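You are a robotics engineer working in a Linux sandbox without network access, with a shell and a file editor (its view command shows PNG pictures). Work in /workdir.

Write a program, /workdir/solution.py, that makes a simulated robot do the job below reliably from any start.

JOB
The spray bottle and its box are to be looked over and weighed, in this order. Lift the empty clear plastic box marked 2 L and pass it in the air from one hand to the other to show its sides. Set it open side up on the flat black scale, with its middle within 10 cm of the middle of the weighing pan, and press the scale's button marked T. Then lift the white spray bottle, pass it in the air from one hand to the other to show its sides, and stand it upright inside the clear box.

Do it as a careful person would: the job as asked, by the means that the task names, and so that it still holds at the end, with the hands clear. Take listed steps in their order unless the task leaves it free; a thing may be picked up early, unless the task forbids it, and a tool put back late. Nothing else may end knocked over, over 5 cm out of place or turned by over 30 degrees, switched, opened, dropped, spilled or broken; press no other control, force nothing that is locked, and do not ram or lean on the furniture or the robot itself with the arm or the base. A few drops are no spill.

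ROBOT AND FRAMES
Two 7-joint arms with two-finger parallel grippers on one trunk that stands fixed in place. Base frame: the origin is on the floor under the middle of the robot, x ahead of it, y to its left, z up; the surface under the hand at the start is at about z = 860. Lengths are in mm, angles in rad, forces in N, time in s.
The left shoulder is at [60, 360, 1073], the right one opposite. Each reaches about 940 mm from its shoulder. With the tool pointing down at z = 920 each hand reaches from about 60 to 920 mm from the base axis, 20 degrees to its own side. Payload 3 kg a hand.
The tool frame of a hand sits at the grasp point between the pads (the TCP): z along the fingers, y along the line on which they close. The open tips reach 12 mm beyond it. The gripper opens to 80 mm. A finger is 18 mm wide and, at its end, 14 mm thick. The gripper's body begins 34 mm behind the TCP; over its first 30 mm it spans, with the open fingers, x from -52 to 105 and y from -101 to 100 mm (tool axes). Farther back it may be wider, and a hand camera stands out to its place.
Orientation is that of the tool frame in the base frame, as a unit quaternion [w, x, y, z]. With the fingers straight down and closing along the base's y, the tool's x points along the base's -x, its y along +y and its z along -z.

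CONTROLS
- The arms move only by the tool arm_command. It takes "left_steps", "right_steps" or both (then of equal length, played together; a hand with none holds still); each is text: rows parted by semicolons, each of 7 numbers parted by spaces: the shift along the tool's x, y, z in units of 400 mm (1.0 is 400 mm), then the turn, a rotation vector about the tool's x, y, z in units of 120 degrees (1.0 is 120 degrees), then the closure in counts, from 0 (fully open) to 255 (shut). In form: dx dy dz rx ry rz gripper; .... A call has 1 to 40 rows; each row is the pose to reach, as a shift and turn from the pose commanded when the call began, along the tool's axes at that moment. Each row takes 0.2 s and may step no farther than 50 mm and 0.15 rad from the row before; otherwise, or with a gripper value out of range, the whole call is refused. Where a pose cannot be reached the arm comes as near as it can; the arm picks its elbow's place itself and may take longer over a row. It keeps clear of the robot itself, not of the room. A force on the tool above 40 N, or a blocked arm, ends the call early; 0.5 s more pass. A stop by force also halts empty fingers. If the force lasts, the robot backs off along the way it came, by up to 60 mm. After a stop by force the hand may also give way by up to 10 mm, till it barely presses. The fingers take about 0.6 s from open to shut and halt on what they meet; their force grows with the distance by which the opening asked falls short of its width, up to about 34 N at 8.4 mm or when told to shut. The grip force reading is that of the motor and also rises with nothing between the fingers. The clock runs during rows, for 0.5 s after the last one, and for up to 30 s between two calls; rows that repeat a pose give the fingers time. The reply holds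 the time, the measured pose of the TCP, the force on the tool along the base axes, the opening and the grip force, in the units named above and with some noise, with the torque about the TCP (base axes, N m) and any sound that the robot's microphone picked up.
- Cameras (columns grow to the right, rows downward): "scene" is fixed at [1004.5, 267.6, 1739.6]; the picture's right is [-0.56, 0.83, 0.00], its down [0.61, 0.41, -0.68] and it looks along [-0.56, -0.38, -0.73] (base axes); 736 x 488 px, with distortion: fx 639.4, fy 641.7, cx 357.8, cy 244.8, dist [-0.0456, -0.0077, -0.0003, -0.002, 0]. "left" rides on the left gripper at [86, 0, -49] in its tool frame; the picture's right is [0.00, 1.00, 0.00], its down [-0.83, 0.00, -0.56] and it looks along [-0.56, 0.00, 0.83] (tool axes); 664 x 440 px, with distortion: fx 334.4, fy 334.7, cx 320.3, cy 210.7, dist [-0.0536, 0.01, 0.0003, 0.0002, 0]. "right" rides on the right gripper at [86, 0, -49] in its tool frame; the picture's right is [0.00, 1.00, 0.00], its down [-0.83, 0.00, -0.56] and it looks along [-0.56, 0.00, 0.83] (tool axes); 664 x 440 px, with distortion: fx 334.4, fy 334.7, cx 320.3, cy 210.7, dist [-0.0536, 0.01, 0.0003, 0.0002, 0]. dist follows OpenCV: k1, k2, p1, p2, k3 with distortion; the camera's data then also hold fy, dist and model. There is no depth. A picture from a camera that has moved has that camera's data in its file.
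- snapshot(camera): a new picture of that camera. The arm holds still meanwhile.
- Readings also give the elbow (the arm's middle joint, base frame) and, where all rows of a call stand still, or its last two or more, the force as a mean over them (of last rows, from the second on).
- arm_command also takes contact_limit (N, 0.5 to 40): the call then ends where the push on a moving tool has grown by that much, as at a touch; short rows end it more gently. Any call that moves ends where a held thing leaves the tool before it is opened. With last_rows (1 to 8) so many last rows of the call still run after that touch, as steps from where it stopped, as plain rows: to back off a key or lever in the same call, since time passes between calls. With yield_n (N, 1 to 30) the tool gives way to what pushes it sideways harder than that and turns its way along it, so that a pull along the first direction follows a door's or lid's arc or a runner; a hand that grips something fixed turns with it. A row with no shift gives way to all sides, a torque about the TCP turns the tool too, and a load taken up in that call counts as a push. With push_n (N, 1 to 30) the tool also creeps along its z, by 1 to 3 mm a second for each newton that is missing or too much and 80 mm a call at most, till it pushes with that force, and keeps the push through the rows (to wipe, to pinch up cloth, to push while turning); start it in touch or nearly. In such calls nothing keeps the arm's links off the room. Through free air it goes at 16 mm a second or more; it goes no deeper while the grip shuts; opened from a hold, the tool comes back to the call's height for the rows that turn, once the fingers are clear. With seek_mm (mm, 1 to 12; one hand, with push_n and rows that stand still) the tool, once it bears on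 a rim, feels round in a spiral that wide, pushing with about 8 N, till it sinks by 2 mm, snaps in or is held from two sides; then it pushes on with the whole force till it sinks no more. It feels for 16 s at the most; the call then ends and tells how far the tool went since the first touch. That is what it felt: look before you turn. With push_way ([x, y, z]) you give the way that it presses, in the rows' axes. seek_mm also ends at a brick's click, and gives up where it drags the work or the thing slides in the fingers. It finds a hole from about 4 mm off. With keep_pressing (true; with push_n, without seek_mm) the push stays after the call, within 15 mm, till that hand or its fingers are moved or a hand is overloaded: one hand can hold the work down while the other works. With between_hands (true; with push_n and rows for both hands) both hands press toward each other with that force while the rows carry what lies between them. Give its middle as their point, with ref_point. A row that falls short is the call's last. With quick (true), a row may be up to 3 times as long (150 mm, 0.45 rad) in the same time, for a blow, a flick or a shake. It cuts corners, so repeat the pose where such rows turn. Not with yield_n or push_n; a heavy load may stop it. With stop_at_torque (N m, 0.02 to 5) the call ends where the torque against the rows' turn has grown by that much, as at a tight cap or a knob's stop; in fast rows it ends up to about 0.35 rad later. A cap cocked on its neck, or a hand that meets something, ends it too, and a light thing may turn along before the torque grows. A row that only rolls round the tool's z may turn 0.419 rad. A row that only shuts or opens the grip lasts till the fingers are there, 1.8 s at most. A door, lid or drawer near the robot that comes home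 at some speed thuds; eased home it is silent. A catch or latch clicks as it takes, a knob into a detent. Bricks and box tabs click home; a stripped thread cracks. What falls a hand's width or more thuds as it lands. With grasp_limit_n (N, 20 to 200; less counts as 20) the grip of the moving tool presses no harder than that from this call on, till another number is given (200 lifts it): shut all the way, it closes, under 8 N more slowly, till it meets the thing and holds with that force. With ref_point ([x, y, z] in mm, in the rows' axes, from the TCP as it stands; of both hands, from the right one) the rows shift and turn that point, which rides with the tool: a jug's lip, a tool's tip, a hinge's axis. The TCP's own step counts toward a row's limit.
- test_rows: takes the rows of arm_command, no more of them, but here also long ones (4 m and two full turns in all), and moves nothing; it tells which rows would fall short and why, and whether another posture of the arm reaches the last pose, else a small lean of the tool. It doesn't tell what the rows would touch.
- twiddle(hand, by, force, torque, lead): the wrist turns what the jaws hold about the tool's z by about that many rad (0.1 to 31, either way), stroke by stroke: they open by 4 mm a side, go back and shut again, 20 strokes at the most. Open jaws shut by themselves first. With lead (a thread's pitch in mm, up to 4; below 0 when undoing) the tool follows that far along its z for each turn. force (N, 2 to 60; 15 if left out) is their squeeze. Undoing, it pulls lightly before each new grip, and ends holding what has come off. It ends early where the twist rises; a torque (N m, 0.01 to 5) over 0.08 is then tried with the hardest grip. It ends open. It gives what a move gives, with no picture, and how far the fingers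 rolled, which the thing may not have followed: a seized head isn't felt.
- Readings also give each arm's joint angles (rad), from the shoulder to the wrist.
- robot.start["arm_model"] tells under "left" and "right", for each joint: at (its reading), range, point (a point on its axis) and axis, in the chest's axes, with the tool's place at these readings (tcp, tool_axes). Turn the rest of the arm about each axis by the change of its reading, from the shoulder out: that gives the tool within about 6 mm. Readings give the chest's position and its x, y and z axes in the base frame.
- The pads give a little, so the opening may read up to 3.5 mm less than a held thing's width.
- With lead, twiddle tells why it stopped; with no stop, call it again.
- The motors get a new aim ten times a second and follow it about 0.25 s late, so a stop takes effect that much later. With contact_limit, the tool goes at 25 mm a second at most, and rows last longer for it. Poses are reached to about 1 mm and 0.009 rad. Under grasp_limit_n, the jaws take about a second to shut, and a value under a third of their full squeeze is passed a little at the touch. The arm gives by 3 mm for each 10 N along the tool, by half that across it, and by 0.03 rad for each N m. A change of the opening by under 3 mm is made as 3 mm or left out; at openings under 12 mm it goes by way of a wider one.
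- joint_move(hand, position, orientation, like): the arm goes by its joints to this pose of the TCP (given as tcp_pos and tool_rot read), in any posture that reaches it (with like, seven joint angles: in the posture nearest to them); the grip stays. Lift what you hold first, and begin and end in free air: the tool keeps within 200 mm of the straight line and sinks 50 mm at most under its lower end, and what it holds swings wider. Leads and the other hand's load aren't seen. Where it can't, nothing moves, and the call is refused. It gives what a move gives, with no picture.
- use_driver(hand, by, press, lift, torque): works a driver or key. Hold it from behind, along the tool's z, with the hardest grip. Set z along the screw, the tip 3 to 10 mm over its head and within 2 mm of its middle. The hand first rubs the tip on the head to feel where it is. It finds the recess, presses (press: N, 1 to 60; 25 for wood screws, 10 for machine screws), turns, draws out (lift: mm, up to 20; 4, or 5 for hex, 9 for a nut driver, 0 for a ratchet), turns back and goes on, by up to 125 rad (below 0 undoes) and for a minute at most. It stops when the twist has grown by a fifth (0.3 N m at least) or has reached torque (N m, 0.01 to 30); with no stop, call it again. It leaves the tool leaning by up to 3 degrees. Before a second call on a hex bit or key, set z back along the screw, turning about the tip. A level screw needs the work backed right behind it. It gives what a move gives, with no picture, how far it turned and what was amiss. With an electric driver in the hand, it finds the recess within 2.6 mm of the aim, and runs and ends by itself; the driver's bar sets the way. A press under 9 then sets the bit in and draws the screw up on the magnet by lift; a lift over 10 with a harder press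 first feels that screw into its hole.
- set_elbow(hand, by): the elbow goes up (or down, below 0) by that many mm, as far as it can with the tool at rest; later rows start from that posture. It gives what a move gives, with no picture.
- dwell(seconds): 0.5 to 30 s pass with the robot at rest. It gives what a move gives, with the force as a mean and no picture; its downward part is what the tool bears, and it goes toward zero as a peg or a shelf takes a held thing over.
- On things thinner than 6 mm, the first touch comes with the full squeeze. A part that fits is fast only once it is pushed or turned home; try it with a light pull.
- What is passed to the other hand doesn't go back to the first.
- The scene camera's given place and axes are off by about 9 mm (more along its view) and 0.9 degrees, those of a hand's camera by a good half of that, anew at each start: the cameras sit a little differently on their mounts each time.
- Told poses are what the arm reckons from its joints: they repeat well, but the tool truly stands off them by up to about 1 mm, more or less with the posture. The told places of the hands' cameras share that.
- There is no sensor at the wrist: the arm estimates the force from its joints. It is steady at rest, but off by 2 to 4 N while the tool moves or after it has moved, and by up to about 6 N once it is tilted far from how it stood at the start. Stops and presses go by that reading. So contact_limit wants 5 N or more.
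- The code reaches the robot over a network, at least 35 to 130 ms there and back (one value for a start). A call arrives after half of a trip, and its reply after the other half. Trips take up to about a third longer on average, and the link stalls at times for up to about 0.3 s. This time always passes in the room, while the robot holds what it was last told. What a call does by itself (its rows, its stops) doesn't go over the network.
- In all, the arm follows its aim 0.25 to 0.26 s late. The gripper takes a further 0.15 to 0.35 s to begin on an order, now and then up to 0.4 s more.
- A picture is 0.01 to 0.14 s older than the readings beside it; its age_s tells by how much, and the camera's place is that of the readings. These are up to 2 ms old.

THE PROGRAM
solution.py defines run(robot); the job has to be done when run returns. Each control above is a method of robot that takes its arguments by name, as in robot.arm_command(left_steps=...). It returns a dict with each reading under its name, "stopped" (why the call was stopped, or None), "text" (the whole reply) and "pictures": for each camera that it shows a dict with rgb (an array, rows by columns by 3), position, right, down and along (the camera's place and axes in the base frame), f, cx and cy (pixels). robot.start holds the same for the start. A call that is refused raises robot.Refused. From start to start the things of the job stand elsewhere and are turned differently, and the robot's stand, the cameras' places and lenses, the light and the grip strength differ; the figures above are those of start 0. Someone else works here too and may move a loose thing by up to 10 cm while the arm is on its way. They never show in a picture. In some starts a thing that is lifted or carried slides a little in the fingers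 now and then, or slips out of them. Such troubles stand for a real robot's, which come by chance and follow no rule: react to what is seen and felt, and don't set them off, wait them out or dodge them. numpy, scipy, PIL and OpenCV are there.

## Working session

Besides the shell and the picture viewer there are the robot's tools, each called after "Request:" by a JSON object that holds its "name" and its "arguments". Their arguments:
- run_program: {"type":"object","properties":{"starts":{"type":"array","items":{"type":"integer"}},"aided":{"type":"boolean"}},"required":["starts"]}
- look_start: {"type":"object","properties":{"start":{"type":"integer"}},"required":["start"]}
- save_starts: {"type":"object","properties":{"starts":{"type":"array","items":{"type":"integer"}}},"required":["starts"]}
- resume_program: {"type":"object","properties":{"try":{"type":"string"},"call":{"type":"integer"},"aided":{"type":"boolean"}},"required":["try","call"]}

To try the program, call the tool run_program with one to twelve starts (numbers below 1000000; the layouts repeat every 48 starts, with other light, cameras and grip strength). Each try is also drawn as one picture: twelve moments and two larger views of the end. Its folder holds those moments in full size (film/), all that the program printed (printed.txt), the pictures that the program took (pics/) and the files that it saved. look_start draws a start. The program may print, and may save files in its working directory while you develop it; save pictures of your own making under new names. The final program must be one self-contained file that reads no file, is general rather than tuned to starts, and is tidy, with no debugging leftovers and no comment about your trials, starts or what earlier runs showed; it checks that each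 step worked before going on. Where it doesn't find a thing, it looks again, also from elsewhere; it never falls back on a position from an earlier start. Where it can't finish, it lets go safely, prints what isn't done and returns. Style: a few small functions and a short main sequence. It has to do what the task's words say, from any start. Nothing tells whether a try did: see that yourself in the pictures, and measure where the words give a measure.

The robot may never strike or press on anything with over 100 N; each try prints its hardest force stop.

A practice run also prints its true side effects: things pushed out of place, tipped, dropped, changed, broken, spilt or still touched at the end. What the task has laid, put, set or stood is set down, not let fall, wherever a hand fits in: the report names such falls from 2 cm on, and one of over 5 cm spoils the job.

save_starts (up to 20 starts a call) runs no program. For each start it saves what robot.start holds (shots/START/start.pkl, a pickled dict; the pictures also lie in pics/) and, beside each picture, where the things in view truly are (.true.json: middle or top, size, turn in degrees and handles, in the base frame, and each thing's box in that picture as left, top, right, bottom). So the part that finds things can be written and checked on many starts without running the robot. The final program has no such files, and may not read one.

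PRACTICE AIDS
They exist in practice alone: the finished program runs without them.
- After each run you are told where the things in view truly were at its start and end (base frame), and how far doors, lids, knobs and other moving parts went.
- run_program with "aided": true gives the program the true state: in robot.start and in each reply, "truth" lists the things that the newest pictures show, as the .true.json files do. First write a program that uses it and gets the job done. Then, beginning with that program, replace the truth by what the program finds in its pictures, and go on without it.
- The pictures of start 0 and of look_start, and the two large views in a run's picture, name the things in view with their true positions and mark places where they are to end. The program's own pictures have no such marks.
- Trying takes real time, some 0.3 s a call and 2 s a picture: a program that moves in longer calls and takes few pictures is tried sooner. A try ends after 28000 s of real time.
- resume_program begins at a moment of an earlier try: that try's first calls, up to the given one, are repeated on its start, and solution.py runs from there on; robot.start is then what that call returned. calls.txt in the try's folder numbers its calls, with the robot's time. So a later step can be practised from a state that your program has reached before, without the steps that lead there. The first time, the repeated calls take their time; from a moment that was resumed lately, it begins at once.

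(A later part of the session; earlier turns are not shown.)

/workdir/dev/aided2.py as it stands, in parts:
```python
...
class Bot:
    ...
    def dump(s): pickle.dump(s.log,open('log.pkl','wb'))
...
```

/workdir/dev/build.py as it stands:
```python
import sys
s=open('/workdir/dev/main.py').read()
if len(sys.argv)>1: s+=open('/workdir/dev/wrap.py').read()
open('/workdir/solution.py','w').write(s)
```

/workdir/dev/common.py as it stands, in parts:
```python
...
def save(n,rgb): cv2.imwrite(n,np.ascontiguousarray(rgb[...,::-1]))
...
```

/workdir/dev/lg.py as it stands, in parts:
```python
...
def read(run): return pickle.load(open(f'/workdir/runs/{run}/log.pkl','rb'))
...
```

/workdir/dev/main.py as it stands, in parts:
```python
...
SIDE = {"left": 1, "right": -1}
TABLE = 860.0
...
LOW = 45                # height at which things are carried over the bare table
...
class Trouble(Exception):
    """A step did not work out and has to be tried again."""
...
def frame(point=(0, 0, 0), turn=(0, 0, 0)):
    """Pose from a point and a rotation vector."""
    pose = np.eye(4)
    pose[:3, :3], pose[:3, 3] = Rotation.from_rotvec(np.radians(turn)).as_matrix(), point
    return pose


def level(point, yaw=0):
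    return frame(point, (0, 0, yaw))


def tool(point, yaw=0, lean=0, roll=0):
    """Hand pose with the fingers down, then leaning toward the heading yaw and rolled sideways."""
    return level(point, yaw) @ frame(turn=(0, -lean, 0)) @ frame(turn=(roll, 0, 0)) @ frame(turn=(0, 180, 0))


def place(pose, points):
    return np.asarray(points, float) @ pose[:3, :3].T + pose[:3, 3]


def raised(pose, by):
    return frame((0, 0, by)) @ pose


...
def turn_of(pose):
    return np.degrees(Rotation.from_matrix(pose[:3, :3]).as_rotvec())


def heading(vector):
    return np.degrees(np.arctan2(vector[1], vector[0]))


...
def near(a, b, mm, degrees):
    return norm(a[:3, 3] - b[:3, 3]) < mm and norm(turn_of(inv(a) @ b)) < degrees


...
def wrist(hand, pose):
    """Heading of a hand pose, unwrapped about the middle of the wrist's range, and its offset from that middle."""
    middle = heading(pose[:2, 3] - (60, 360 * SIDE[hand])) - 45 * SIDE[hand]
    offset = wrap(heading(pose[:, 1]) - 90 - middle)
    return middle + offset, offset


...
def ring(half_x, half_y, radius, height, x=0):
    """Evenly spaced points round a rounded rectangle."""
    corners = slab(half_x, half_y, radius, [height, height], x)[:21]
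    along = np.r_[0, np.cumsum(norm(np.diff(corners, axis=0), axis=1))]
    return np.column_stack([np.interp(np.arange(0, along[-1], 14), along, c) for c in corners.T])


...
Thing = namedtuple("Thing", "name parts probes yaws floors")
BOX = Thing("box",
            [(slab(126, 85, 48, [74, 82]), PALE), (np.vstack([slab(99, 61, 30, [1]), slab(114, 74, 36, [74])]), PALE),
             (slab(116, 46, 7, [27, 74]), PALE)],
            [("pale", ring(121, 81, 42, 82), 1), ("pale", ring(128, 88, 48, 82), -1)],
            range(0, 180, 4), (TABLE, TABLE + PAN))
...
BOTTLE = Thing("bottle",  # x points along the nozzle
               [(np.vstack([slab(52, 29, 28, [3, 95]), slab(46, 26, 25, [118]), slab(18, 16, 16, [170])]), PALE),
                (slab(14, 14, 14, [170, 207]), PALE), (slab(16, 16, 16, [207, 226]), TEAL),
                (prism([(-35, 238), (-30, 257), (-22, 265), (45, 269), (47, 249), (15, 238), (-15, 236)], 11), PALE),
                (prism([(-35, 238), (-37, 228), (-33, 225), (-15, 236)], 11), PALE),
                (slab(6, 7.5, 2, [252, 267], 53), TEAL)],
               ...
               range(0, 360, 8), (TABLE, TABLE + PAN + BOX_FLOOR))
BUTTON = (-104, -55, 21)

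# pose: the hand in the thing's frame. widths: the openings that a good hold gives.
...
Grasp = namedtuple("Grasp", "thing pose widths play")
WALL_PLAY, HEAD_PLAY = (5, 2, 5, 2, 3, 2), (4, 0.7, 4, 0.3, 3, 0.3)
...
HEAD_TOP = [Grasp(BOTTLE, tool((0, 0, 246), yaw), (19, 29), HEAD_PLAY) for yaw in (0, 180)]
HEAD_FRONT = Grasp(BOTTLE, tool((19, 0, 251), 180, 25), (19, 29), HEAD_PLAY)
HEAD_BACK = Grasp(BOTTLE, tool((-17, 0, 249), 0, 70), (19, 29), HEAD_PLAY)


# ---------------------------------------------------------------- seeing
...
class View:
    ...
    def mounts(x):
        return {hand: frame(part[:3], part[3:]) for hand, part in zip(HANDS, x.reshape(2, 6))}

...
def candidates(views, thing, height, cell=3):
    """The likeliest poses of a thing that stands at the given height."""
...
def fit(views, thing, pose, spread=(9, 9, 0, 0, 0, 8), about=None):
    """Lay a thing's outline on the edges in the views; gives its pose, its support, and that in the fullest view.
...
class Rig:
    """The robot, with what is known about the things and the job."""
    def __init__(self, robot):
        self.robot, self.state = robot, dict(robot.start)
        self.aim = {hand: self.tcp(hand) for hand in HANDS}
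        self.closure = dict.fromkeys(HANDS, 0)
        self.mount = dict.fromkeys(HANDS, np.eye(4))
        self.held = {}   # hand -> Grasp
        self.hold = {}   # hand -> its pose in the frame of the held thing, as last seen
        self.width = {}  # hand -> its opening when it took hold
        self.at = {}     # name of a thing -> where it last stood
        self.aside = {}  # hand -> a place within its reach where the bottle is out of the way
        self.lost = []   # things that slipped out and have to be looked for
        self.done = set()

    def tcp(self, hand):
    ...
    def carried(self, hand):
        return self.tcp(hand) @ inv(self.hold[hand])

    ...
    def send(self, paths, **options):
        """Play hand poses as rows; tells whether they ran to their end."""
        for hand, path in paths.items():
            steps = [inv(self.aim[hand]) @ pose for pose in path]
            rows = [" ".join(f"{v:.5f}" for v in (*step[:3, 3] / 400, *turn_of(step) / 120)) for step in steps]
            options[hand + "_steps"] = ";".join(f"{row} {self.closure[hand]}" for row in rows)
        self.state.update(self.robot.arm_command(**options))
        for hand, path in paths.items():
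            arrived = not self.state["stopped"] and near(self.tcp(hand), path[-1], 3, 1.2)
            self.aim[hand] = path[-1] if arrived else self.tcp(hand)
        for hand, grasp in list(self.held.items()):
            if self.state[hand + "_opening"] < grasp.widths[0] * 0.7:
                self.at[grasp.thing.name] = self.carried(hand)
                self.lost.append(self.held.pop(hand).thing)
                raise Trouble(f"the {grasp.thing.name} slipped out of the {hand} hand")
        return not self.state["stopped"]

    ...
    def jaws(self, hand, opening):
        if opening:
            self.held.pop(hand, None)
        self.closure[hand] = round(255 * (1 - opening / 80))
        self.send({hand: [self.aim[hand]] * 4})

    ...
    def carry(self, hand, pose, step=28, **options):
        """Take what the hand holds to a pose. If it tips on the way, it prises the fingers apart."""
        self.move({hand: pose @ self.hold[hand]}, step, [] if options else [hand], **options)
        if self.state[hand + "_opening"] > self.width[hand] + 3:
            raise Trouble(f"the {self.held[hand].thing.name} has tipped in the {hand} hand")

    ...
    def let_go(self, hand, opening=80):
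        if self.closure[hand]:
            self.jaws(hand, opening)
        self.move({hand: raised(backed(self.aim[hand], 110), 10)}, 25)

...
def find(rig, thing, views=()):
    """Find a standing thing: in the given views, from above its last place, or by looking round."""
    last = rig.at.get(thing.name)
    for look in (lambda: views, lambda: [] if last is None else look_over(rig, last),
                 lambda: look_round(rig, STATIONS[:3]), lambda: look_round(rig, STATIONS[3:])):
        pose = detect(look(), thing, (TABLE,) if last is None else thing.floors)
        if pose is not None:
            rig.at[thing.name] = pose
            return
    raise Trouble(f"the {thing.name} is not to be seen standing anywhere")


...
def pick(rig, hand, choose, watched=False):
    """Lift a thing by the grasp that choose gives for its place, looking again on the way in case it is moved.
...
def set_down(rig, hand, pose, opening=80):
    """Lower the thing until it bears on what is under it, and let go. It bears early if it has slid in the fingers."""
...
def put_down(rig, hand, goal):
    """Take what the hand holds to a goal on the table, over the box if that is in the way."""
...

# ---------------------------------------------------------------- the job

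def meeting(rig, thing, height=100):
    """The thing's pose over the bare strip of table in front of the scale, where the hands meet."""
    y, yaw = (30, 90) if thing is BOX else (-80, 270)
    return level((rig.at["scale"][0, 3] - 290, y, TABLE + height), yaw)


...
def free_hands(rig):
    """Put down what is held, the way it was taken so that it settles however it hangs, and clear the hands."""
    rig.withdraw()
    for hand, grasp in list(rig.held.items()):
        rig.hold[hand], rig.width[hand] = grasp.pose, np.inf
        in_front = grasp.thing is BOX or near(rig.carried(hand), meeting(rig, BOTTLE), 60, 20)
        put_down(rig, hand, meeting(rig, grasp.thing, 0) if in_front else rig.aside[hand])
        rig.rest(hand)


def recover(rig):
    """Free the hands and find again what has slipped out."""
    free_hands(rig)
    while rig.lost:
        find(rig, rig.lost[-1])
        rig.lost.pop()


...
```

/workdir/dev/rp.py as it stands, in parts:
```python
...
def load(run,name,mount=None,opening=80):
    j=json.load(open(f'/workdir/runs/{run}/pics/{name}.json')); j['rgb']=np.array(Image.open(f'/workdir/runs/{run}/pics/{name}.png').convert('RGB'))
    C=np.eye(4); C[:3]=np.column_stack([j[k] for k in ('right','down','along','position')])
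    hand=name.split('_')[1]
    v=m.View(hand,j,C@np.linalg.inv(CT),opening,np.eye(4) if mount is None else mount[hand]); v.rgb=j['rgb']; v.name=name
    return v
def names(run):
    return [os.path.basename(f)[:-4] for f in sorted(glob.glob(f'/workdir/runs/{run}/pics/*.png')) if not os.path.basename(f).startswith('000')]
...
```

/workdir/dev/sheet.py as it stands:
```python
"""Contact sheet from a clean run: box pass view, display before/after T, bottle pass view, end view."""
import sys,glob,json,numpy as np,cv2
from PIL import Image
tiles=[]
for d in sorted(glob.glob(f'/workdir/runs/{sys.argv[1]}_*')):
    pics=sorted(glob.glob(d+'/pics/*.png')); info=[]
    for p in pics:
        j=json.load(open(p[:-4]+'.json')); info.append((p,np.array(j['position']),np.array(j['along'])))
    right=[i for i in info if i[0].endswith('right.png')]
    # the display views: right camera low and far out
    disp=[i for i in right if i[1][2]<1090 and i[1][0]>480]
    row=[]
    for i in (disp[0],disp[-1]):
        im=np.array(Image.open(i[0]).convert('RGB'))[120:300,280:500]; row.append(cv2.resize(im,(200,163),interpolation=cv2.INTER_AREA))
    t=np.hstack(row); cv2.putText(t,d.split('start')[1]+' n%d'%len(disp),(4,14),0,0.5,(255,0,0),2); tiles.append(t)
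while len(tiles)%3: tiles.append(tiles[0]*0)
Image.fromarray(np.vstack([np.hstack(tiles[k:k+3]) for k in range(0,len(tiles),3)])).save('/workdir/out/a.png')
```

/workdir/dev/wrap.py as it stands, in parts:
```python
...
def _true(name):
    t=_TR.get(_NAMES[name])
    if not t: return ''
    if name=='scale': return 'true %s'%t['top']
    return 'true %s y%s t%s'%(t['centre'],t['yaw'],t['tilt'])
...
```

```bash
cd /workdir; sed -n 1,125p runs/052_start270/calls.txt | awk '{printf "%s:%s%s ", $1,$2,($4=="snapshot"?"*":"")}'; echo; ls runs/052_start270/pics | grep png | tr '\n' ' '; python3 dev/sheet.py 052
```

```text
1:2.0 2:3.8 3:6.8 4:6.9* 5:7.0* 6:9.7 7:9.8* 8:9.9* 9:12.7 10:12.7* 11:12.8* 12:16.0 13:16.1* 14:16.1* 15:30.1 16:30.2* 17:32.1 18:32.1* 19:34.0 20:34.0* 21:37.1 22:39.1 23:39.1* 24:41.3 25:41.4* 26:43.6 27:44.9 28:46.9 29:49.3 30:50.9 31:50.9* 32:52.8 33:52.8* 34:54.7 35:54.8* 36:57.8 37:60.0 38:60.0* 39:62.2 40:62.3* 41:65.0 42:66.6 43:70.4 44:73.4 45:75.6 46:77.9 47:78.0* 48:81.5 49:85.3 50:85.3* 51:88.0 52:88.1* 53:89.9 54:90.0* 55:93.0 56:95.2 57:95.2* 58:97.4 59:100.8 60:102.8 61:106.7 62:110.6 63:110.7* 64:113.2 65:117.4 66:119.5 67:121.7 68:124.1 69:126.2 70:128.8 71:132.2 72:132.2* 73:134.3 74:138.6 75:140.6 76:140.8* 77:144.8 78:146.8 79:149.2 80:149.2* 81:152.7 82:156.6 83:156.7* 84:161.6 85:164.6 86:166.6 87:166.6* 88:169.5 89:172.2 90:175.8 91:175.9* 92:177.8 93:177.8* 94:179.7 95:179.8* 96:182.8 97:185.0 98:185.0* 99:187.6 100:189.5 101:191.9 102:195.5 103:197.9 104:197.9* 105:202.4 106:202.4* 107:202.5* 108:205.3 109:205.4* 110:205.4* 111:208.2 112:208.3* 113:208.4* 114:214.4 115:214.5* 116:214.6* 117:217.6 118:217.6* 119:217.7* 120:220.5 121:220.5* 122:220.6* 123:225.6 124:227.7 125:230.1 
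000_left.png 000_right.png 000_scene.png 005_left.png 006_right.png 008_left.png 009_right.png 012_left.png 013_right.png 015_left.png 016_right.png 019_right.png 021_right.png 023_right.png 027_right.png 029_right.png 037_right.png 039_right.png 042_right.png 046_right.png 048_right.png 058_right.png 062_right.png 065_right.png 067_right.png 071_left.png 079_right.png 091_left.png 096_left.png 101_left.png 105_right.png 110_right.png 115_right.png 117_right.png 119_right.png 123_right.png 130_right.png 132_left.png 133_right.png 135_left.png 136_right.png 139_left.png 140_right.png 142_left.png 143_right.png 145_left.png 146_right.png 149_left.png 150_right.png 154_right.png 157_left.png 158_right.png 160_left.png 161_right.png 163_left.png 164_right.png 166_left.png 167_right.png 170_left.png 171_right.png 173_left.png 174_right.png 178_right.png 181_left.png 182_right.png 184_left.png 185_right.png 187_left.png 188_right.png 190_left.png 191_right.png 194_left.png 195_right.png 197_left.png 198_right.png 202_right.png 205_left.png 206_right.png 208_left.png 209_right.png 211_left.png 212_right.png 214_left.png 215_right.png 217_left.png 218_right.png 221_left.png 222_right.png 226_right.png 228_left.png 229_right.png 232_left.png 233_right.png 235_left.png 236_right.png 238_left.png 239_right.png 241_left.png 242_right.png 244_left.png 245_right.png 250_right.png 252_left.png 253_right.png 255_left.png 256_right.png 258_left.png 259_right.png 262_left.png 263_right.png 265_left.png 266_right.png 268_left.png 269_right.png 273_right.png 276_left.png 277_right.png 279_left.png 280_right.png 282_left.png 283_right.png 285_left.png 286_right.png 288_left.png 289_right.png 291_left.png 292_right.png 
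```

View /workdir/runs/052_start270/film.png

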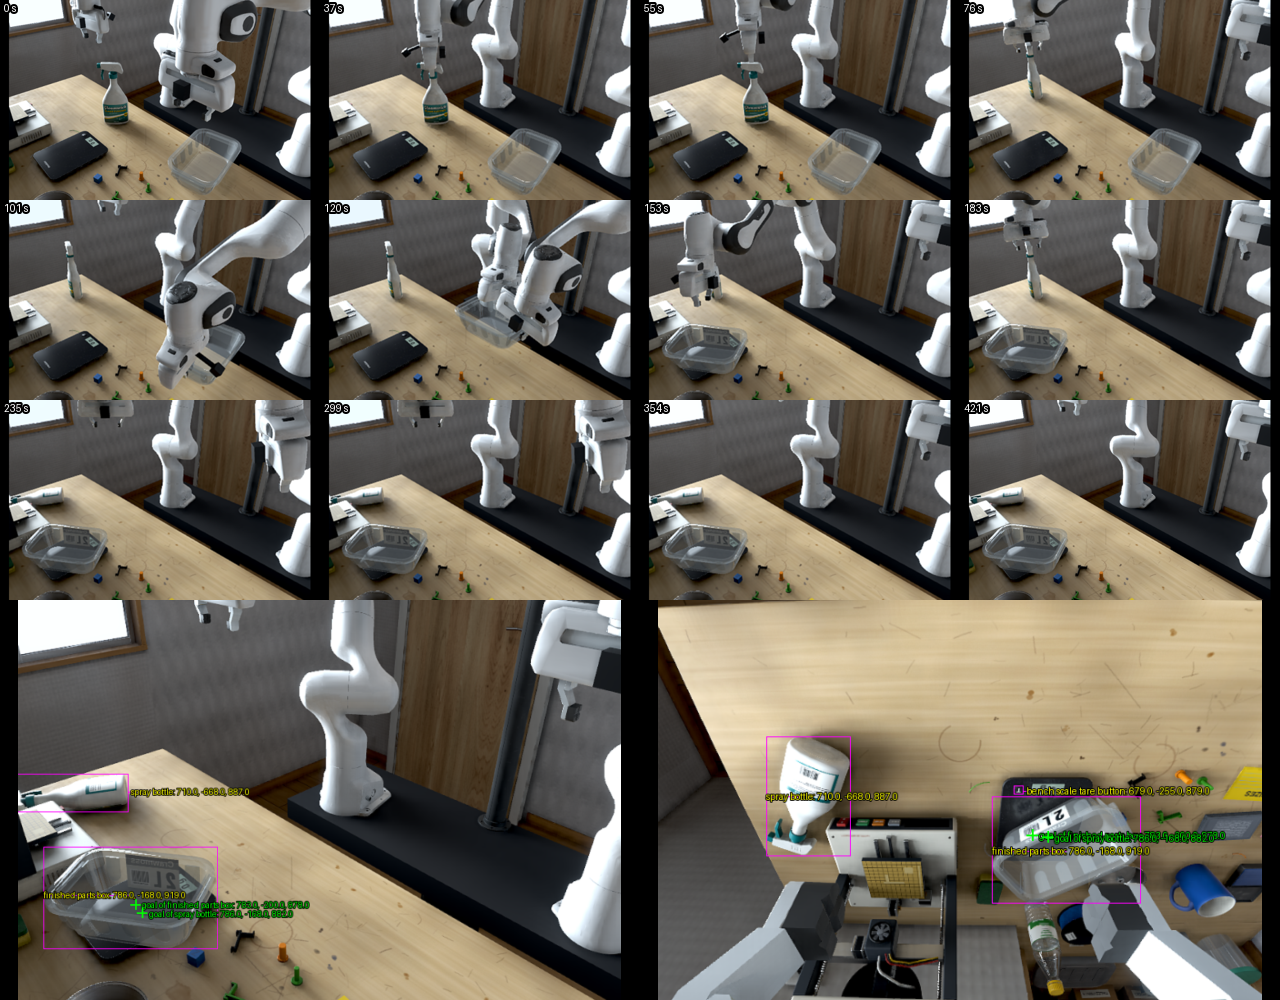

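```bash
cd /workdir && cp solution.py dev/solution_v13_clean.py && cat > solution.py <<'E'
def run(robot):
    s=robot.start
    print({k:s[k] for k in s if k.startswith('right_')}); print(s.get('text','')[-400:]); print([t for t in s.get('truth',[]) if t['name']=='spray bottle'])
    for k in range(3):
        r=robot.snapshot(camera='right')
        print(r.get('t'),[t for t in r.get('truth',[]) if t['name']=='spray bottle'])
        r=robot.snapshot(camera='scene')
        print(r.get('t'),[t for t in r.get('truth',[]) if t['name']=='spray bottle'])
        robot.dwell(seconds=0.5)
E
```

```text
(no output)
```

Request:
{"name": "resume_program", "arguments": {"try": "052_start270", "call": 99, "aided": true}}

```text
start 270: the program ran to its end; ended at 191 s after 9 calls; force stops 0; side effects: spray tipped; spray was dropped, not set down; picture: runs/053_start270/film.png
truly, at the start (base frame, mm): finished parts box middle [480.0, 172.0, 901.0], turned -170.0 degrees; bench scale pan top [783.0, -200.0, 878.0], turned -90.0 degrees; bench scale tare button middle [679.0, -255.0, 879.0], slid to -0.0 (shut 0.0, open 2.0); spray bottle middle [516.0, -271.0, 995.0], turned 141.0 degrees; tray top [480.0, 172.0, 864.0], turned -170.0 degrees; spray bottle trigger middle [544.0, -294.0, 1085.0], turned to -0.0 degrees (shut 0.0, open 20.0); printed peg middle [670.0, 105.0, 875.0], turned -90.0 degrees; index card middle [680.0, 235.0, 861.0], turned -94.0 degrees; thick printed peg middle [655.0, 55.0, 875.0], turned -90.0 degrees; printed base plate middle [785.0, 215.0, 866.0], turned -86.0 degrees; printed hook middle [751.0, 71.0, 864.0], turned -65.0 degrees; index card middle [685.0, 385.0, 861.0], turned -87.0 degrees; printed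 hook middle [681.0, -16.0, 864.0], turned -140.0 degrees; filament scrap middle [683.0, -328.0, 861.0], turned -60.0 degrees; printed test cube middle [760.0, -35.0, 870.0], turned -75.0 degrees; print head middle [891.0, -501.0, 1080.0], slid to 90.0 (shut 0.0, open 100.0)
truly, at the end (base frame, mm): finished parts box middle [786.0, -168.0, 919.0], turned -53.0 degrees; bench scale pan top [783.0, -200.0, 878.0], turned -90.0 degrees; bench scale tare button middle [679.0, -255.0, 879.0], slid to -0.0 (shut 0.0, open 2.0); spray bottle middle [710.0, -668.0, 887.0], turned 63.0 degrees; tray top [786.0, -168.0, 882.0], turned -53.0 degrees; printer power switch middle [751.0, -598.0, 888.0], turned to -11.0 degrees (shut -11.0, open 11.0); printer print button middle [752.0, -558.0, 889.0], slid to -0.0 (shut 0.0, open 2.0); printer heat button middle [752.0, -526.0, 889.0], slid to -0.0 (shut 0.0, open 2.0); printer file button middle [752.0, -494.0, 889.0], slid to -0.0 (shut 0.0, open 2.0); spray bottle trigger middle [774.0, -742.0, 885.0], turned to -0.0 degrees (shut 0.0, open 20.0); print head middle [891.0, -501.0, 1080.0], slid to 90.0 (shut 0.0, open 100.0); print bed middle [870.0, -500.0, 933.0], slid to 0.0 (shut -32.0, open 32.0); filament scrap middle [683.0, -328.0, 861.0], turned -60.0 degrees; small filament printer middle [879.0, -500.0, 1030.0], turned -90.0 degrees
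truly, parts that move: bench scale tare button slides from 0 (shut) to 2 (open) mm: -0 at the start, -0 to 2 on the way, -0 at the end; spray bottle trigger turns from 0 (shut) to 20 (open) degrees: -0 at the start, -0 to -0 on the way, -0 at the end; print head slides from 0 (shut) to 100 (open) mm: 90 at the start, 90 to 90 on the way, 90 at the end; printer file button slides from 0 (shut) to 2 (open) mm: -0 at the start, -0 to -0 on the way, -0 at the end; printer heat button slides from 0 (shut) to 2 (open) mm: -0 at the start, -0 to -0 on the way, -0 at the end; printer print button slides from 0 (shut) to 2 (open) mm: -0 at the start, -0 to -0 on the way, -0 at the end; printer spool turns from 0 (shut) to 360 (open) degrees: -0 at the start, -0 to -0 on the way, -0 at the end; printer power switch turns from -11 (shut) to 11 (open) degrees: -11 at the start, -11 to -11 on the way, -11 at the end
{'right_tcp_pos': [516.9, -618.1, 1155.8], 'right_tool_rot': [0.181, -0.554, 0.803, 0.124], 'right_contact_force': [-0.8, -0.4, 1.7], 'right_wrist_torque': [-0.24, -0.1, 0.26], 'right_opening': 0.0, 'right_grip_force': 20.7, 'right_joint angles': [0.127, -0.07, -0.77, 1.925, 0.382, 1.403, -1.936], 'right_elbow': [104.0, -412.1, 1391.8]}
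rip_force: 20.7
right_joint angles: [0.127, -0.07, -0.77, 1.925, 0.382, 1.403, -1.936]
right_elbow: [104.0, -412.1, 1391.8]
right joints allow a turn about the tool's z of: [4.014, -2.793]
chest position: [-0.2, -0.1, 1073.0]
chest axes: [[1.0, 0.0, 0.0001], [0.0, 1.0, 0.0], [-0.0001, 0.0, 1.0]]
stopped in row 8 (right hand): the held thing left the tool; the commanded pose is now the measured one
[{'name': 'spray bottle', 'centre': [686.0, -650.0, 899.0], 'size': [111.0, 58.0, 270.0], 'yaw': 74.0, 'tilt': 90, 'foot_top_z': [852.0, 946.0]}]
None [{'name': 'spray bottle', 'centre': [699.0, -656.0, 897.0], 'size': [111.0, 58.0, 270.0], 'yaw': 75.0, 'tilt': 88, 'foot_top_z': [859.0, 935.0]}]
None [{'name': 'spray bottle', 'centre': [710.0, -664.0, 890.0], 'size': [111.0, 58.0, 270.0], 'yaw': 72.0, 'tilt': 95, 'foot_top_z': [841.0, 939.0]}]
None [{'name': 'spray bottle', 'centre': [710.0, -668.0, 887.0], 'size': [111.0, 58.0, 270.0], 'yaw': 63.0, 'tilt': 91, 'foot_top_z': [855.0, 920.0]}]
None [{'name': 'spray bottle', 'centre': [710.0, -668.0, 887.0], 'size': [111.0, 58.0, 270.0], 'yaw': 63.0, 'tilt': 91, 'foot_top_z': [855.0, 920.0]}]
None [{'name': 'spray bottle', 'centre': [710.0, -668.0, 887.0], 'size': [111.0, 58.0, 270.0], 'yaw': 63.0, 'tilt': 91, 'foot_top_z': [855.0, 920.0]}]
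None [{'name': 'spray bottle', 'centre': [710.0, -668.0, 887.0], 'size': [111.0, 58.0, 270.0], 'yaw': 63.0, 'tilt': 91, 'foot_top_z': [855.0, 920.0]}]
```

```bash
cd /workdir && python3 dev/build.py && python3 - <<'E'
from PIL import Image
import numpy as np,glob,json
d='runs/052_start270/pics/'
# same moment of a clean try for comparison
def at(run):
    out=[]
    for p in sorted(glob.glob(f'runs/{run}/pics/*_right.png')):
        j=json.load(open(p[:-4]+'.json')); out.append((p,np.array(j['position'])))
    return out
ref=[i for i in at('052_start263')]
j=json.load(open(d+'123_right.json')); pos=np.array(j['position'])
best=min(ref,key=lambda i:np.linalg.norm(i[1]-pos)); print(best,pos)
fs=[d+'123_right.png',best[0],d+'130_right.png',d+'143_right.png']
ims=[np.array(Image.open(f).convert('RGB').resize((531,352))) for f in fs]
Image.fromarray(np.vstack([np.hstack(ims[:2]),np.hstack(ims[2:])])).save('out/b.png')
E
```

```text
('runs/052_start263/pics/103_right.png', array([ 482. , -710.8, 1117.8])) [ 481.9 -710.9 1118.8]
```

View /workdir/out/b.png

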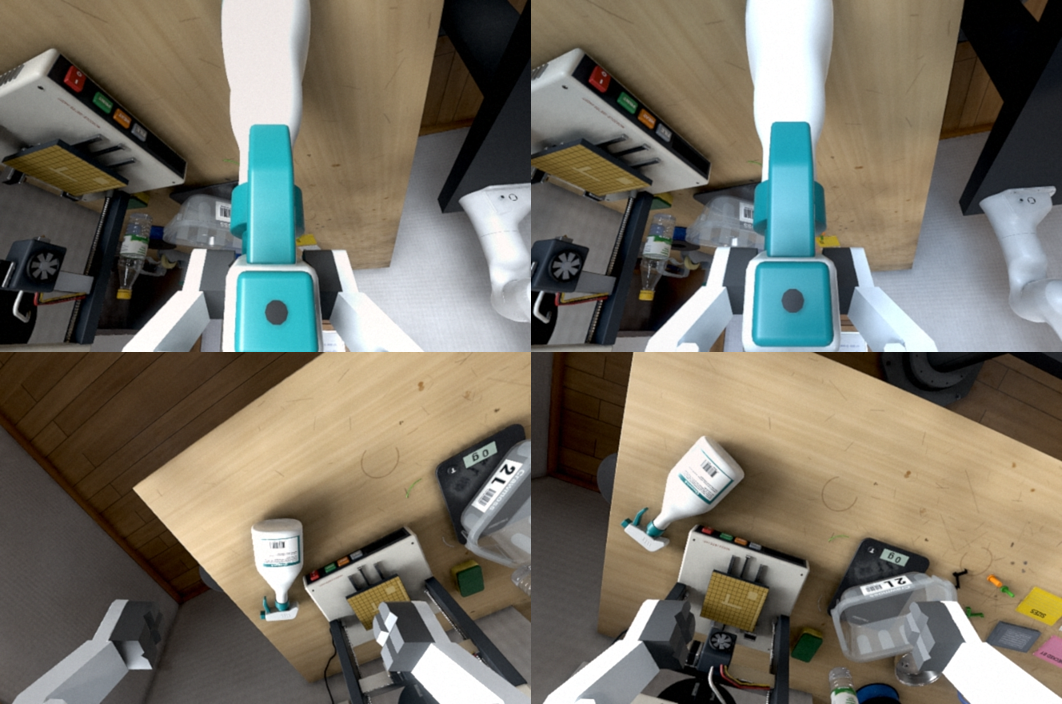

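```bash
cd /workdir && python3 - <<'E'
s=open('dev/main.py').read()
def sub(a,b):
    global s
    assert s.count(a)==1,a
    s=s.replace(a,b)
sub('''BUTTON = (-104, -55, 21)
''','''FALLEN = Thing("bottle",  # lying on a flat side: the origin is under its foot, and x points to its head
               [(corners[:, [2, 0, 1]] + (0, 0, 28), colour) for corners, colour in BOTTLE.parts[:3]],
               [("pale", ring(55, 48, 25, 28, 58), 1), ("pale", ring(62, 56, 30, 28, 58), -1),
                ("teal", [(216, 0, 36)], 0.6), ("white", [(x, 0, 40) for x in (150, 185, 253)], 0.4)],
               range(0, 360, 6), (TABLE,))
BUTTON = (-104, -55, 21)
''')
sub('''HEAD_BACK = Grasp(BOTTLE, tool((-17, 0, 249), 0, 70), (19, 29), HEAD_PLAY)
''','''HEAD_BACK = Grasp(BOTTLE, tool((-17, 0, 249), 0, 70), (19, 29), HEAD_PLAY)
NECK = Grasp(FALLEN, tool((182, 0, 27)), (24, 44), HEAD_PLAY)
''')
sub('''        self.lost = []   # things that slipped out and have to be looked for
        self.done = set()
''','''        self.lost = []   # names of things that slipped out and have to be looked for
        self.done = set()
''')
sub('''self.lost.append(self.held.pop(hand).thing)''','''self.lost.append(self.held.pop(hand).thing.name)''')
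sub('''is not to be seen standing anywhere''','''is not to be seen anywhere''')
sub('''"""Find a standing thing: in the given views''','''"""Find a thing: in the given views''')
sub('''# ---------------------------------------------------------------- the job
''','''def stand_up(rig):
    """Take the fallen bottle by its neck and tip it up over its foot, turning it to where the wrist has room."""
    find(rig, FALLEN)
    hand = "left" if rig.at["bottle"][1, 3] > 0 else "right"
    pick(rig, hand, lambda: (NECK, rig.at["bottle"]))
    _, offset = wrist(hand, rig.at["bottle"])
    for share in np.linspace(0.25, 1, 6):
        pose = rig.at["bottle"] @ level((0, 0, 4), -offset * share) @ frame(turn=(0, -90 * share, 0))
        rig.carry(hand, pose, 12)
    set_down(rig, hand, pose)


# ---------------------------------------------------------------- the job
''')
sub('''        in_front = grasp.thing is BOX or near(rig.carried(hand), meeting(rig, BOTTLE), 60, 20)
        put_down(rig, hand, meeting(rig, grasp.thing, 0) if in_front else rig.aside[hand])
''','''        if grasp is NECK:
            set_down(rig, hand, rig.at["bottle"])
        elif grasp.thing is BOX or near(rig.carried(hand), meeting(rig, BOTTLE), 60, 20):
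            put_down(rig, hand, meeting(rig, grasp.thing, 0))
        else:
            put_down(rig, hand, rig.aside[hand])
''')
sub('''    """Free the hands and find again what has slipped out."""
    free_hands(rig)
    while rig.lost:
        find(rig, rig.lost[-1])
        rig.lost.pop()
''','''    """Free the hands and find again what has slipped out; the bottle may have fallen over."""
    free_hands(rig)
    if "box" in rig.lost:
        find(rig, BOX)
    if "bottle" in rig.lost:
        try:
            find(rig, BOTTLE)
        except Trouble:
            stand_up(rig)
            find(rig, BOTTLE)
    rig.lost.clear()
''')
open('dev/main.py','w').write(s)
E
cat > dev/t27.py <<'E'
import sys; sys.path.insert(0,'/workdir/dev')
import rp, main as m, numpy as np
run='052_start270'; mt=rp.mounts(run)
for h in mt: print(h,np.round(mt[h][:3,3],2).tolist(),np.round(m.turn_of(mt[h]),2).tolist())
def rep(tag,vs):
    fits=[m.fit(vs,m.FALLEN,p) for p in m.candidates(vs,m.FALLEN,m.TABLE)]
    p,o,f=max(fits,key=lambda f:f[1]+f[2])
    print(tag,np.round(p[:2,3]),round(m.heading(p[:,0])),'centre',np.round(m.place(p,(135,0,0))[:2]),'%.2f/%.2f'%(o,f),['%.2f'%x[1] for x in fits])
L=lambda ns:[rp.load(run,n,mt) for n in ns]
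rep('over',L(['130_right'])); rep('round1',L(['132_left','133_right','135_left','136_right','139_left','140_right'])); rep('round2',L(['142_left','143_right','145_left','146_right','149_left','150_right']))
rep('standing survey',L(rp.names(run)[:6])); rep('standing single',L(['019_right'])); rep('left only',L(['132_left','135_left','139_left']))
E
python3 dev/t27.py
```

```text
left [0.53, 0.96, -6.62] [-0.41, -0.02, -0.27]
right [-2.74, 2.63, -0.22] [-0.66, -0.9, -0.14]
over [ 593. -606.] -28 centre [ 713. -668.] 0.74/0.74 ['0.74', '0.34', '0.39', '0.34']
round1 [ 593. -605.] -27 centre [ 713. -667.] 0.70/0.63 ['0.25', '0.20', '0.70', '0.16']
round2 [758. 156.] 91 centre [754. 291.] 0.26/0.28 ['0.26', '0.11', '0.24', '0.11']
standing survey [756. 176.] 87 centre [763. 310.] 0.24/0.23 ['0.24', '0.17', '0.11', '0.04']
standing single [ 312. -225.] -15 centre [ 442. -260.] 0.40/0.40 ['0.24', '0.35', '0.40', '0.37']
left only [756. 175.] 87 centre [762. 309.] 0.23/0.26 ['0.23', '0.21', '0.13', '0.18']
```

```bash
cd /workdir && cat > dev/probe270.py <<'E'

# ======== dev probe: go on from 052_start270, call 99
_init0=Rig.__init__
def _init(s,robot):
    _init0(s,robot)
    s.mount={'left':frame((0.53,0.96,-6.62),(-0.41,-0.02,-0.27)),'right':frame((-2.74,2.63,-0.22),(-0.66,-0.9,-0.14))}
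    s.at={'scale':level((783,-200,860),0),'box':level((786,-168,878),127),'bottle':level((523,-600,905),250)}
    s.aside={'right':level((523,-600,860),250),'left':frame((0,300,0))@meeting(s,BOTTLE,0)}
    s.closure['right']=255; s.lost=['bottle']
    s.done={survey,clear_way,pass_box,set_box,press_tare}
Rig.__init__=_init
_pb0=pass_bottle
def pass_bottle(rig):
    """pass the bottle from the right hand to the left"""
    if _ST.get('begun'): return _pb0(rig)
    _ST['begun']=1; raise Trouble('slipped')
JOB=JOB[:5]+(pass_bottle,)+JOB[6:]
E
python3 dev/build.py dev && cat dev/probe270.py >> solution.py
```

```text
(no output)
```

Request:
{"name": "resume_program", "arguments": {"try": "052_start270", "call": 99, "aided": true}}

```text
start 270: the program ran to its end; ended at 383 s after 107 calls; force stops 0; side effects: none; picture: runs/054_start270/film.png
truly, at the start (base frame, mm): finished parts box middle [480.0, 172.0, 901.0], turned -170.0 degrees; bench scale pan top [783.0, -200.0, 878.0], turned -90.0 degrees; bench scale tare button middle [679.0, -255.0, 879.0], slid to -0.0 (shut 0.0, open 2.0); spray bottle middle [516.0, -271.0, 995.0], turned 141.0 degrees; tray top [480.0, 172.0, 864.0], turned -170.0 degrees; spray bottle trigger middle [544.0, -294.0, 1085.0], turned to -0.0 degrees (shut 0.0, open 20.0); printed peg middle [670.0, 105.0, 875.0], turned -90.0 degrees; index card middle [680.0, 235.0, 861.0], turned -94.0 degrees; thick printed peg middle [655.0, 55.0, 875.0], turned -90.0 degrees; printed base plate middle [785.0, 215.0, 866.0], turned -86.0 degrees; printed hook middle [751.0, 71.0, 864.0], turned -65.0 degrees; index card middle [685.0, 385.0, 861.0], turned -87.0 degrees; printed hook middle [681.0, -16.0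, 864.0], turned -140.0 degrees; filament scrap middle [683.0, -328.0, 861.0], turned -60.0 degrees; printed test cube middle [760.0, -35.0, 870.0], turned -75.0 degrees; print head middle [891.0, -501.0, 1080.0], slid to 90.0 (shut 0.0, open 100.0)
truly, at the end (base frame, mm): finished parts box middle [786.0, -168.0, 919.0], turned -53.0 degrees; bench scale pan top [783.0, -200.0, 878.0], turned -90.0 degrees; bench scale tare button middle [679.0, -255.0, 879.0], slid to -0.0 (shut 0.0, open 2.0); spray bottle middle [773.0, -153.0, 1017.0], turned 136.0 degrees; tray top [786.0, -168.0, 882.0], turned -53.0 degrees; spray bottle trigger middle [799.0, -178.0, 1107.0], turned to -0.0 degrees (shut 0.0, open 20.0)
truly, parts that move: bench scale tare button slides from 0 (shut) to 2 (open) mm: -0 at the start, -0 to -0 on the way, -0 at the end; spray bottle trigger turns from 0 (shut) to 20 (open) degrees: -0 at the start, -0 to -0 on the way, -0 at the end; print head slides from 0 (shut) to 100 (open) mm: 90 at the start, 90 to 90 on the way, 90 at the end; printer power switch turns from -11 (shut) to 11 (open) degrees: -11 at the start, -11 to -11 on the way, -11 at the end; printer print button slides from 0 (shut) to 2 (open) mm: -0 at the start, -0 to -0 on the way, -0 at the end; printer heat button slides from 0 (shut) to 2 (open) mm: -0 at the start, -0 to -0 on the way, -0 at the end; printer file button slides from 0 (shut) to 2 (open) mm: -0 at the start, -0 to -0 on the way, -0 at the end; print bed slides from -32 (shut) to 32 (open) mm: 0 at the start, 0 to 0 on the way, 0 at the end
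```

```bash
cd /workdir && cut -c1-170 runs/054_start270/printed.txt | grep -v '^ *$' | sed -n '18,62p'; tail -2 runs/054_start270/printed.txt | cut -c1-100; grep -c Trouble runs/054_start270/printed.txt; python3 -c "
from PIL import Image
Image.open('runs/054_start270/film.png').crop((0,0,1280,600)).save('out/b.png')"
```

```text
  r 219.7 [ 600 -180 1339] e1/0.2 Fz -0.1 op 79.9 q 0.2 0.3 0.2 1.0 -0.1 2.0 -0.2  
  l 222.6 [ 400  260 1360] e0/0.2 Fz -1.9 op 79.9 q 0.2 -0.3 -0.0 1.6 0.2 2.2 0.5  
  r 222.6 [ 401 -259 1359] e1/0.2 Fz -0.1 op 79.9 q 0.1 -0.3 0.1 1.6 0.2 2.2 0.5  
DETECT v12 bottle None ['0.07/0.12', '0.05/0.08', '0.07/0.13', '0.14/0.06', '0.04/0.06', '0.08/0.11', '0.08/0.11', '0.07/0.04'] true [710.0, -668.0, 887.0] y63.0 t91
  l 228.0 [ 440  370 1300] e1/0.4 Fz 0.0 op 79.9 q 0.2 -0.5 -0.1 2.0 -0.1 1.7 0.1  
  r 230.2 [ 440 -370 1300] e1/0.2 Fz 1.6 op 79.9 q 0.0 -0.5 -0.0 2.0 -0.0 1.7 -0.0  
  r 232.6 [ 421 -534 1320] e0/0.1 Fz 0.3 op 79.9 q -0.2 -0.3 -0.2 1.8 -0.0 1.9 0.2  
DETECT v13 bottle (593 -606 860 y-28 t0.0) ['0.75/0.75', '0.38/0.34', '0.40/0.40', '0.31/0.30'] true [710.0, -668.0, 887.0] y63.0 t91
  r 236.1 [ 658 -646 1284] e107/2.7 Fz -0.7 op 79.9 q -0.4 0.7 -0.3 0.5 0.2 2.0 0.0  
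FIT v14 bottle (593 -606 860 y-28 t0.0) -> (590 -605 860 y-27 t0.0) q0.80/0.80 true [710.0, -668.0, 887.0] y63.0 t91 ERR [-116.8   61.9  108. ]
  r 239.2 [ 755 -689 1007] e2/0.6 Fz -0.5 op 79.9 q -0.3 0.8 -0.2 1.0 0.1 1.3 -0.0  
FIT v15 bottle (590 -605 860 y-27 t0.0) -> (594 -606 860 y-27 t0.0) q0.78/0.20 true [710.0, -668.0, 887.0] y63.0 t91 ERR [-113.4   60.5  108. ]
  r 241.2 [ 755 -688  942] e2/0.6 Fz 1.7 op 79.9 q -0.3 0.9 -0.2 1.1 0.1 1.2 -0.0  
FIT v16 bottle (594 -606 860 y-27 t0.0) -> (593 -604 860 y-28 t0.0) q0.79/0.16 true [710.0, -668.0, 887.0] y63.0 t91 ERR [-113.7   62.4  108. ]
  r 244.2 [ 755 -690  892] e5/1.1 Fz 7.7 op 79.2 q -0.3 0.9 -0.2 1.1 0.2 1.1 -0.0 14 
  r 246.4 [ 755 -687  888] e5/1.0 Fz 1.6 op 33.0 q -0.3 0.9 -0.2 1.1 0.1 1.1 -0.0  
  r 248.7 [ 755 -688  931] e1/0.4 Fz -4.7 op 31.7 q -0.3 0.9 -0.2 1.1 0.1 1.2 -0.0  
  r 251.0 [ 745 -646  958] e0/0.1 Fz -1.9 op 31.0 q -0.3 0.6 -0.1 1.7 0.2 0.5 -0.3  
  r 253.2 [ 723 -623  992] e1/0.3 Fz -1.7 op 31.0 q -0.5 0.4 0.2 2.0 0.4 0.2 -0.6  
  r 255.6 [ 690 -606 1020] e1/0.2 Fz 0.3 op 31.0 q -1.3 0.5 1.0 2.1 0.9 -0.1 -1.3  
  r 257.8 [ 651 -598 1038] e1/0.1 Fz -1.5 op 31.0 q -1.7 0.9 1.5 2.3 0.7 -0.3 -1.6  
  r 259.9 [ 608 -601 1046] e2/0.3 Fz -3.3 op 31.0 q -2.0 1.3 1.6 2.5 0.4 -0.3 -1.7  
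  r 262.1 [ 567 -613 1046] e1/0.1 Fz 3.0 op 31.0 q -2.1 1.6 1.6 2.5 0.3 -0.0 -1.9  
  r 263.4 [ 568 -613 1046] e12/0.1 Fz -0.9 op 31.0 q -2.1 1.6 1.6 2.5 0.3 -0.0 -1.9 6 stopped in row 3 (right hand): TOUCH
  r 265.2 [ 568 -613 1046] e0/0.2 Fz 4.3 op 79.9 q -2.1 1.6 1.6 2.5 0.3 -0.0 -1.9  
  r 267.5 [ 464 -652 1055] e1/0.2 Fz 1.8 op 79.9 q -2.5 1.5 1.6 2.7 0.3 0.2 -1.8  
  r 269.9 [ 367 -688 1064] e6/0.2 Fz 2.5 op 79.9 q -2.9 1.4 1.6 2.7 0.3 0.6 -1.8  
  r 272.5 [ 367 -688 1270] e1/0.2 Fz 2.7 op 79.9 q -2.8 1.5 2.0 2.5 0.2 0.6 -1.2  
  r 276.5 [ 439 -370 1300] e1/0.2 Fz 1.7 op 79.9 q -2.2 0.7 2.6 2.0 -0.4 1.7 0.4  
  r 278.8 [ 433 -513 1320] e1/0.3 Fz 1.1 op 79.9 q -2.3 0.7 2.4 1.8 -0.4 1.9 0.6  
DETECT v18 bottle (575 -611 860 y-68 t0.0) ['0.72/0.72', '0.47/0.47', '0.47/0.47', '0.73/0.73', '0.57/0.57', '0.57/0.57', '0.44/0.44', '0.43/0.43'] true [576.0, -613.0, 9
STEP pass_bottle
  r 284.6 [ 569 -606 1272] e1/0.2 Fz 1.8 op 79.9 q -1.6 0.9 1.9 1.4 -0.9 1.9 -1.7  
  r 285.6 [ 575 -610 1270] e1/0.2 Fz 1.1 op 79.9 q -1.5 0.9 1.9 1.4 -0.9 1.9 -1.9  
FIT v19 bottle (575 -611 860 y-68 t0.0) -> (574 -611 860 y-67 t0.0) q0.79/0.79 true [576.0, -613.0, 995.0] y112.0 t0 ERR [-0.5 -1.   0. ]
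  r 287.6 [ 575 -610 1226] e1/0.2 Fz 1.6 op 79.9 q -1.6 1.0 1.9 1.5 -0.9 1.9 -1.8  
FIT v20 bottle (574 -611 860 y-67 t0.0) -> (574 -610 860 y-67 t0.0) q0.80/0.80 true [576.0, -613.0, 995.0] y112.0 t0 ERR [-0.9 -0.7  0. ]
  r 289.5 [ 575 -610 1162] e1/0.2 Fz 0.7 op 79.9 q -1.7 1.0 1.9 1.7 -1.0 1.8 -1.8  
FIT v21 bottle (574 -610 860 y-67 t0.0) -> (574 -611 860 y-67 t0.0) q0.80/0.80 true [576.0, -613.0, 995.0] y112.0 t0 ERR [-0.6 -0.8  0. ]
  r 292.6 [ 574 -610 1107] e1/0.3 Fz 0.3 op 79.9 q -1.7 1.1 1.8 1.8 -1.1 1.7 -1.8 14 
  r 294.8 [ 574 -610 1107] e1/0.2 Fz 0.2 op 24.1 q -1.7 1.1 1.8 1.8 -1.1 1.7 -1.8  
  r 297.0 [ 574 -611 1151] e0/0.3 Fz -9.6 op 24.1 q -1.7 1.1 1.9 1.7 -1.0 1.7 -1.8  
HEAD 0.02 False 23602 slide 1
  r 299.6 [ 523 -600 1151] e1/0.2 Fz -8.9 op 24.1 q -1.9 1.0 1.9 1.9 -0.9 1.7 -1.0  
  r 302.7 [ 523 -600 1107] e13/0.2 Fz -5.3 op 24.1 q -1.9 1.0 1.9 2.0 -1.0 1.6 -1.0 6 stopped in row 12 (right hand): TOUCH
Done: the bottle stands in the tared box on the scale.
                                                                                                    
1
```

View /workdir/out/b.png

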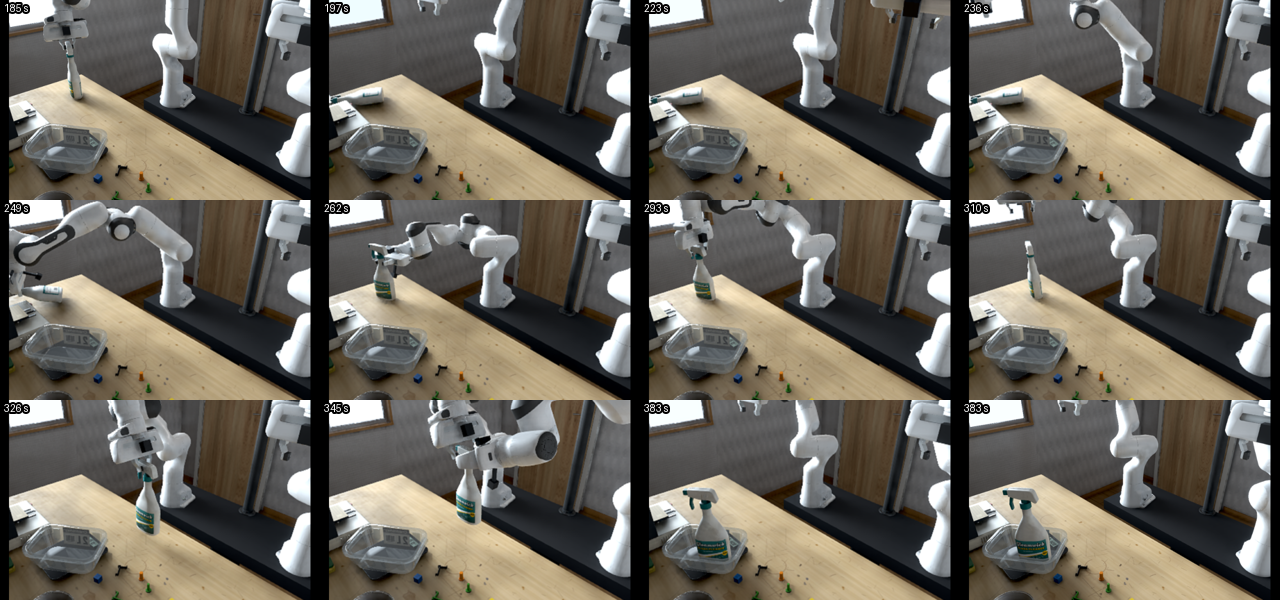

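```bash
cd /workdir && python3 - <<'E'
s=open('dev/main.py').read()
def sub(a,b):
    global s
    assert s.count(a)==1,a
    s=s.replace(a,b)
sub('''    pick(rig, hand, lambda: (NECK, rig.at["bottle"]))
    _, offset = wrist(hand, rig.at["bottle"])
    for share in np.linspace(0.25, 1, 6):
        pose = rig.at["bottle"] @ level((0, 0, 4), -offset * share) @ frame(turn=(0, -90 * share, 0))
''','''    rig.jaws(hand, 56)
    pick(rig, hand, lambda: (NECK, rig.at["bottle"]))
    turn = -30 * SIDE[hand] - wrist(hand, rig.at["bottle"])[1]
    for share in np.linspace(0.25, 1, 6):
        pose = rig.at["bottle"] @ level((0, 0, 4), turn * share) @ frame(turn=(0, -90 * share, 0))
''')
open('dev/main.py','w').write(s)
E
cat > dev/probe_fall.py <<'E'

# ======== dev probe: topple the bottle in several directions, from 052_start270 call 89
_init0=Rig.__init__
def _init(s,robot):
    _init0(s,robot)
    s.mount={'left':frame((0.53,0.96,-6.62),(-0.41,-0.02,-0.27)),'right':frame((-2.74,2.63,-0.22),(-0.66,-0.9,-0.14))}
    s.at={'scale':level((783,-200,860),0),'box':level((786,-168,878),127),'bottle':level((523,-600,860),250)}
    s.aside={'right':level((523,-600,860),250),'left':frame((0,300,0))@meeting(s,BOTTLE,0)}
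Rig.__init__=_init
CASES=[((520,-400),90),((520,-200),270),((600,-330),135),((600,-400),200),((440,-450),20),((500,60),90),((560,400),250)]
def topple(rig,spot,way):
    hand='left' if rig.at['bottle'][1,3]+spot[1]>100 else 'right'
    def cost(o):
        g,goal=o; (a,oa),(b,ob)=(wrist(hand,p@g.pose) for p in (rig.at['bottle'],goal))
        return abs(a-b)+1000*(max(abs(oa),abs(ob))>140)
    g,goal=min(((g,level((*spot,TABLE),way+k)) for g in HEAD_TOP for k in (90,-90)),key=cost)
    pick(rig,hand,lambda:(g,rig.at['bottle']))
    rig.carry(hand,raised(goal,LOW))
    edge=level((*spot,TABLE),way)@frame((26,0,0))
    rig.carry(hand,raised(edge@frame(turn=(0,24,0))@inv(edge)@goal,2),12)
    rig.let_go(hand); rig.at['bottle']=goal; rig.lost=['bottle']
def run(robot):
    rig=Rig(robot)
    try:
        for spot,way in CASES:
            print('CASE',spot,way)
            try: topple(rig,spot,way)
            except Trouble as why: print('Trouble in topple',why)
            for n in range(3):
                try:
                    recover(rig); print('RECOVERED',_true('bottle')); break
                except Trouble as why: print('Trouble',why)
            else: break
    finally: _pk.dump(_LOG,open('log.pkl','wb')); print(' '*3000)
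E
python3 dev/build.py dev && cat dev/probe_fall.py >> solution.py
```

```text
(no output)
```

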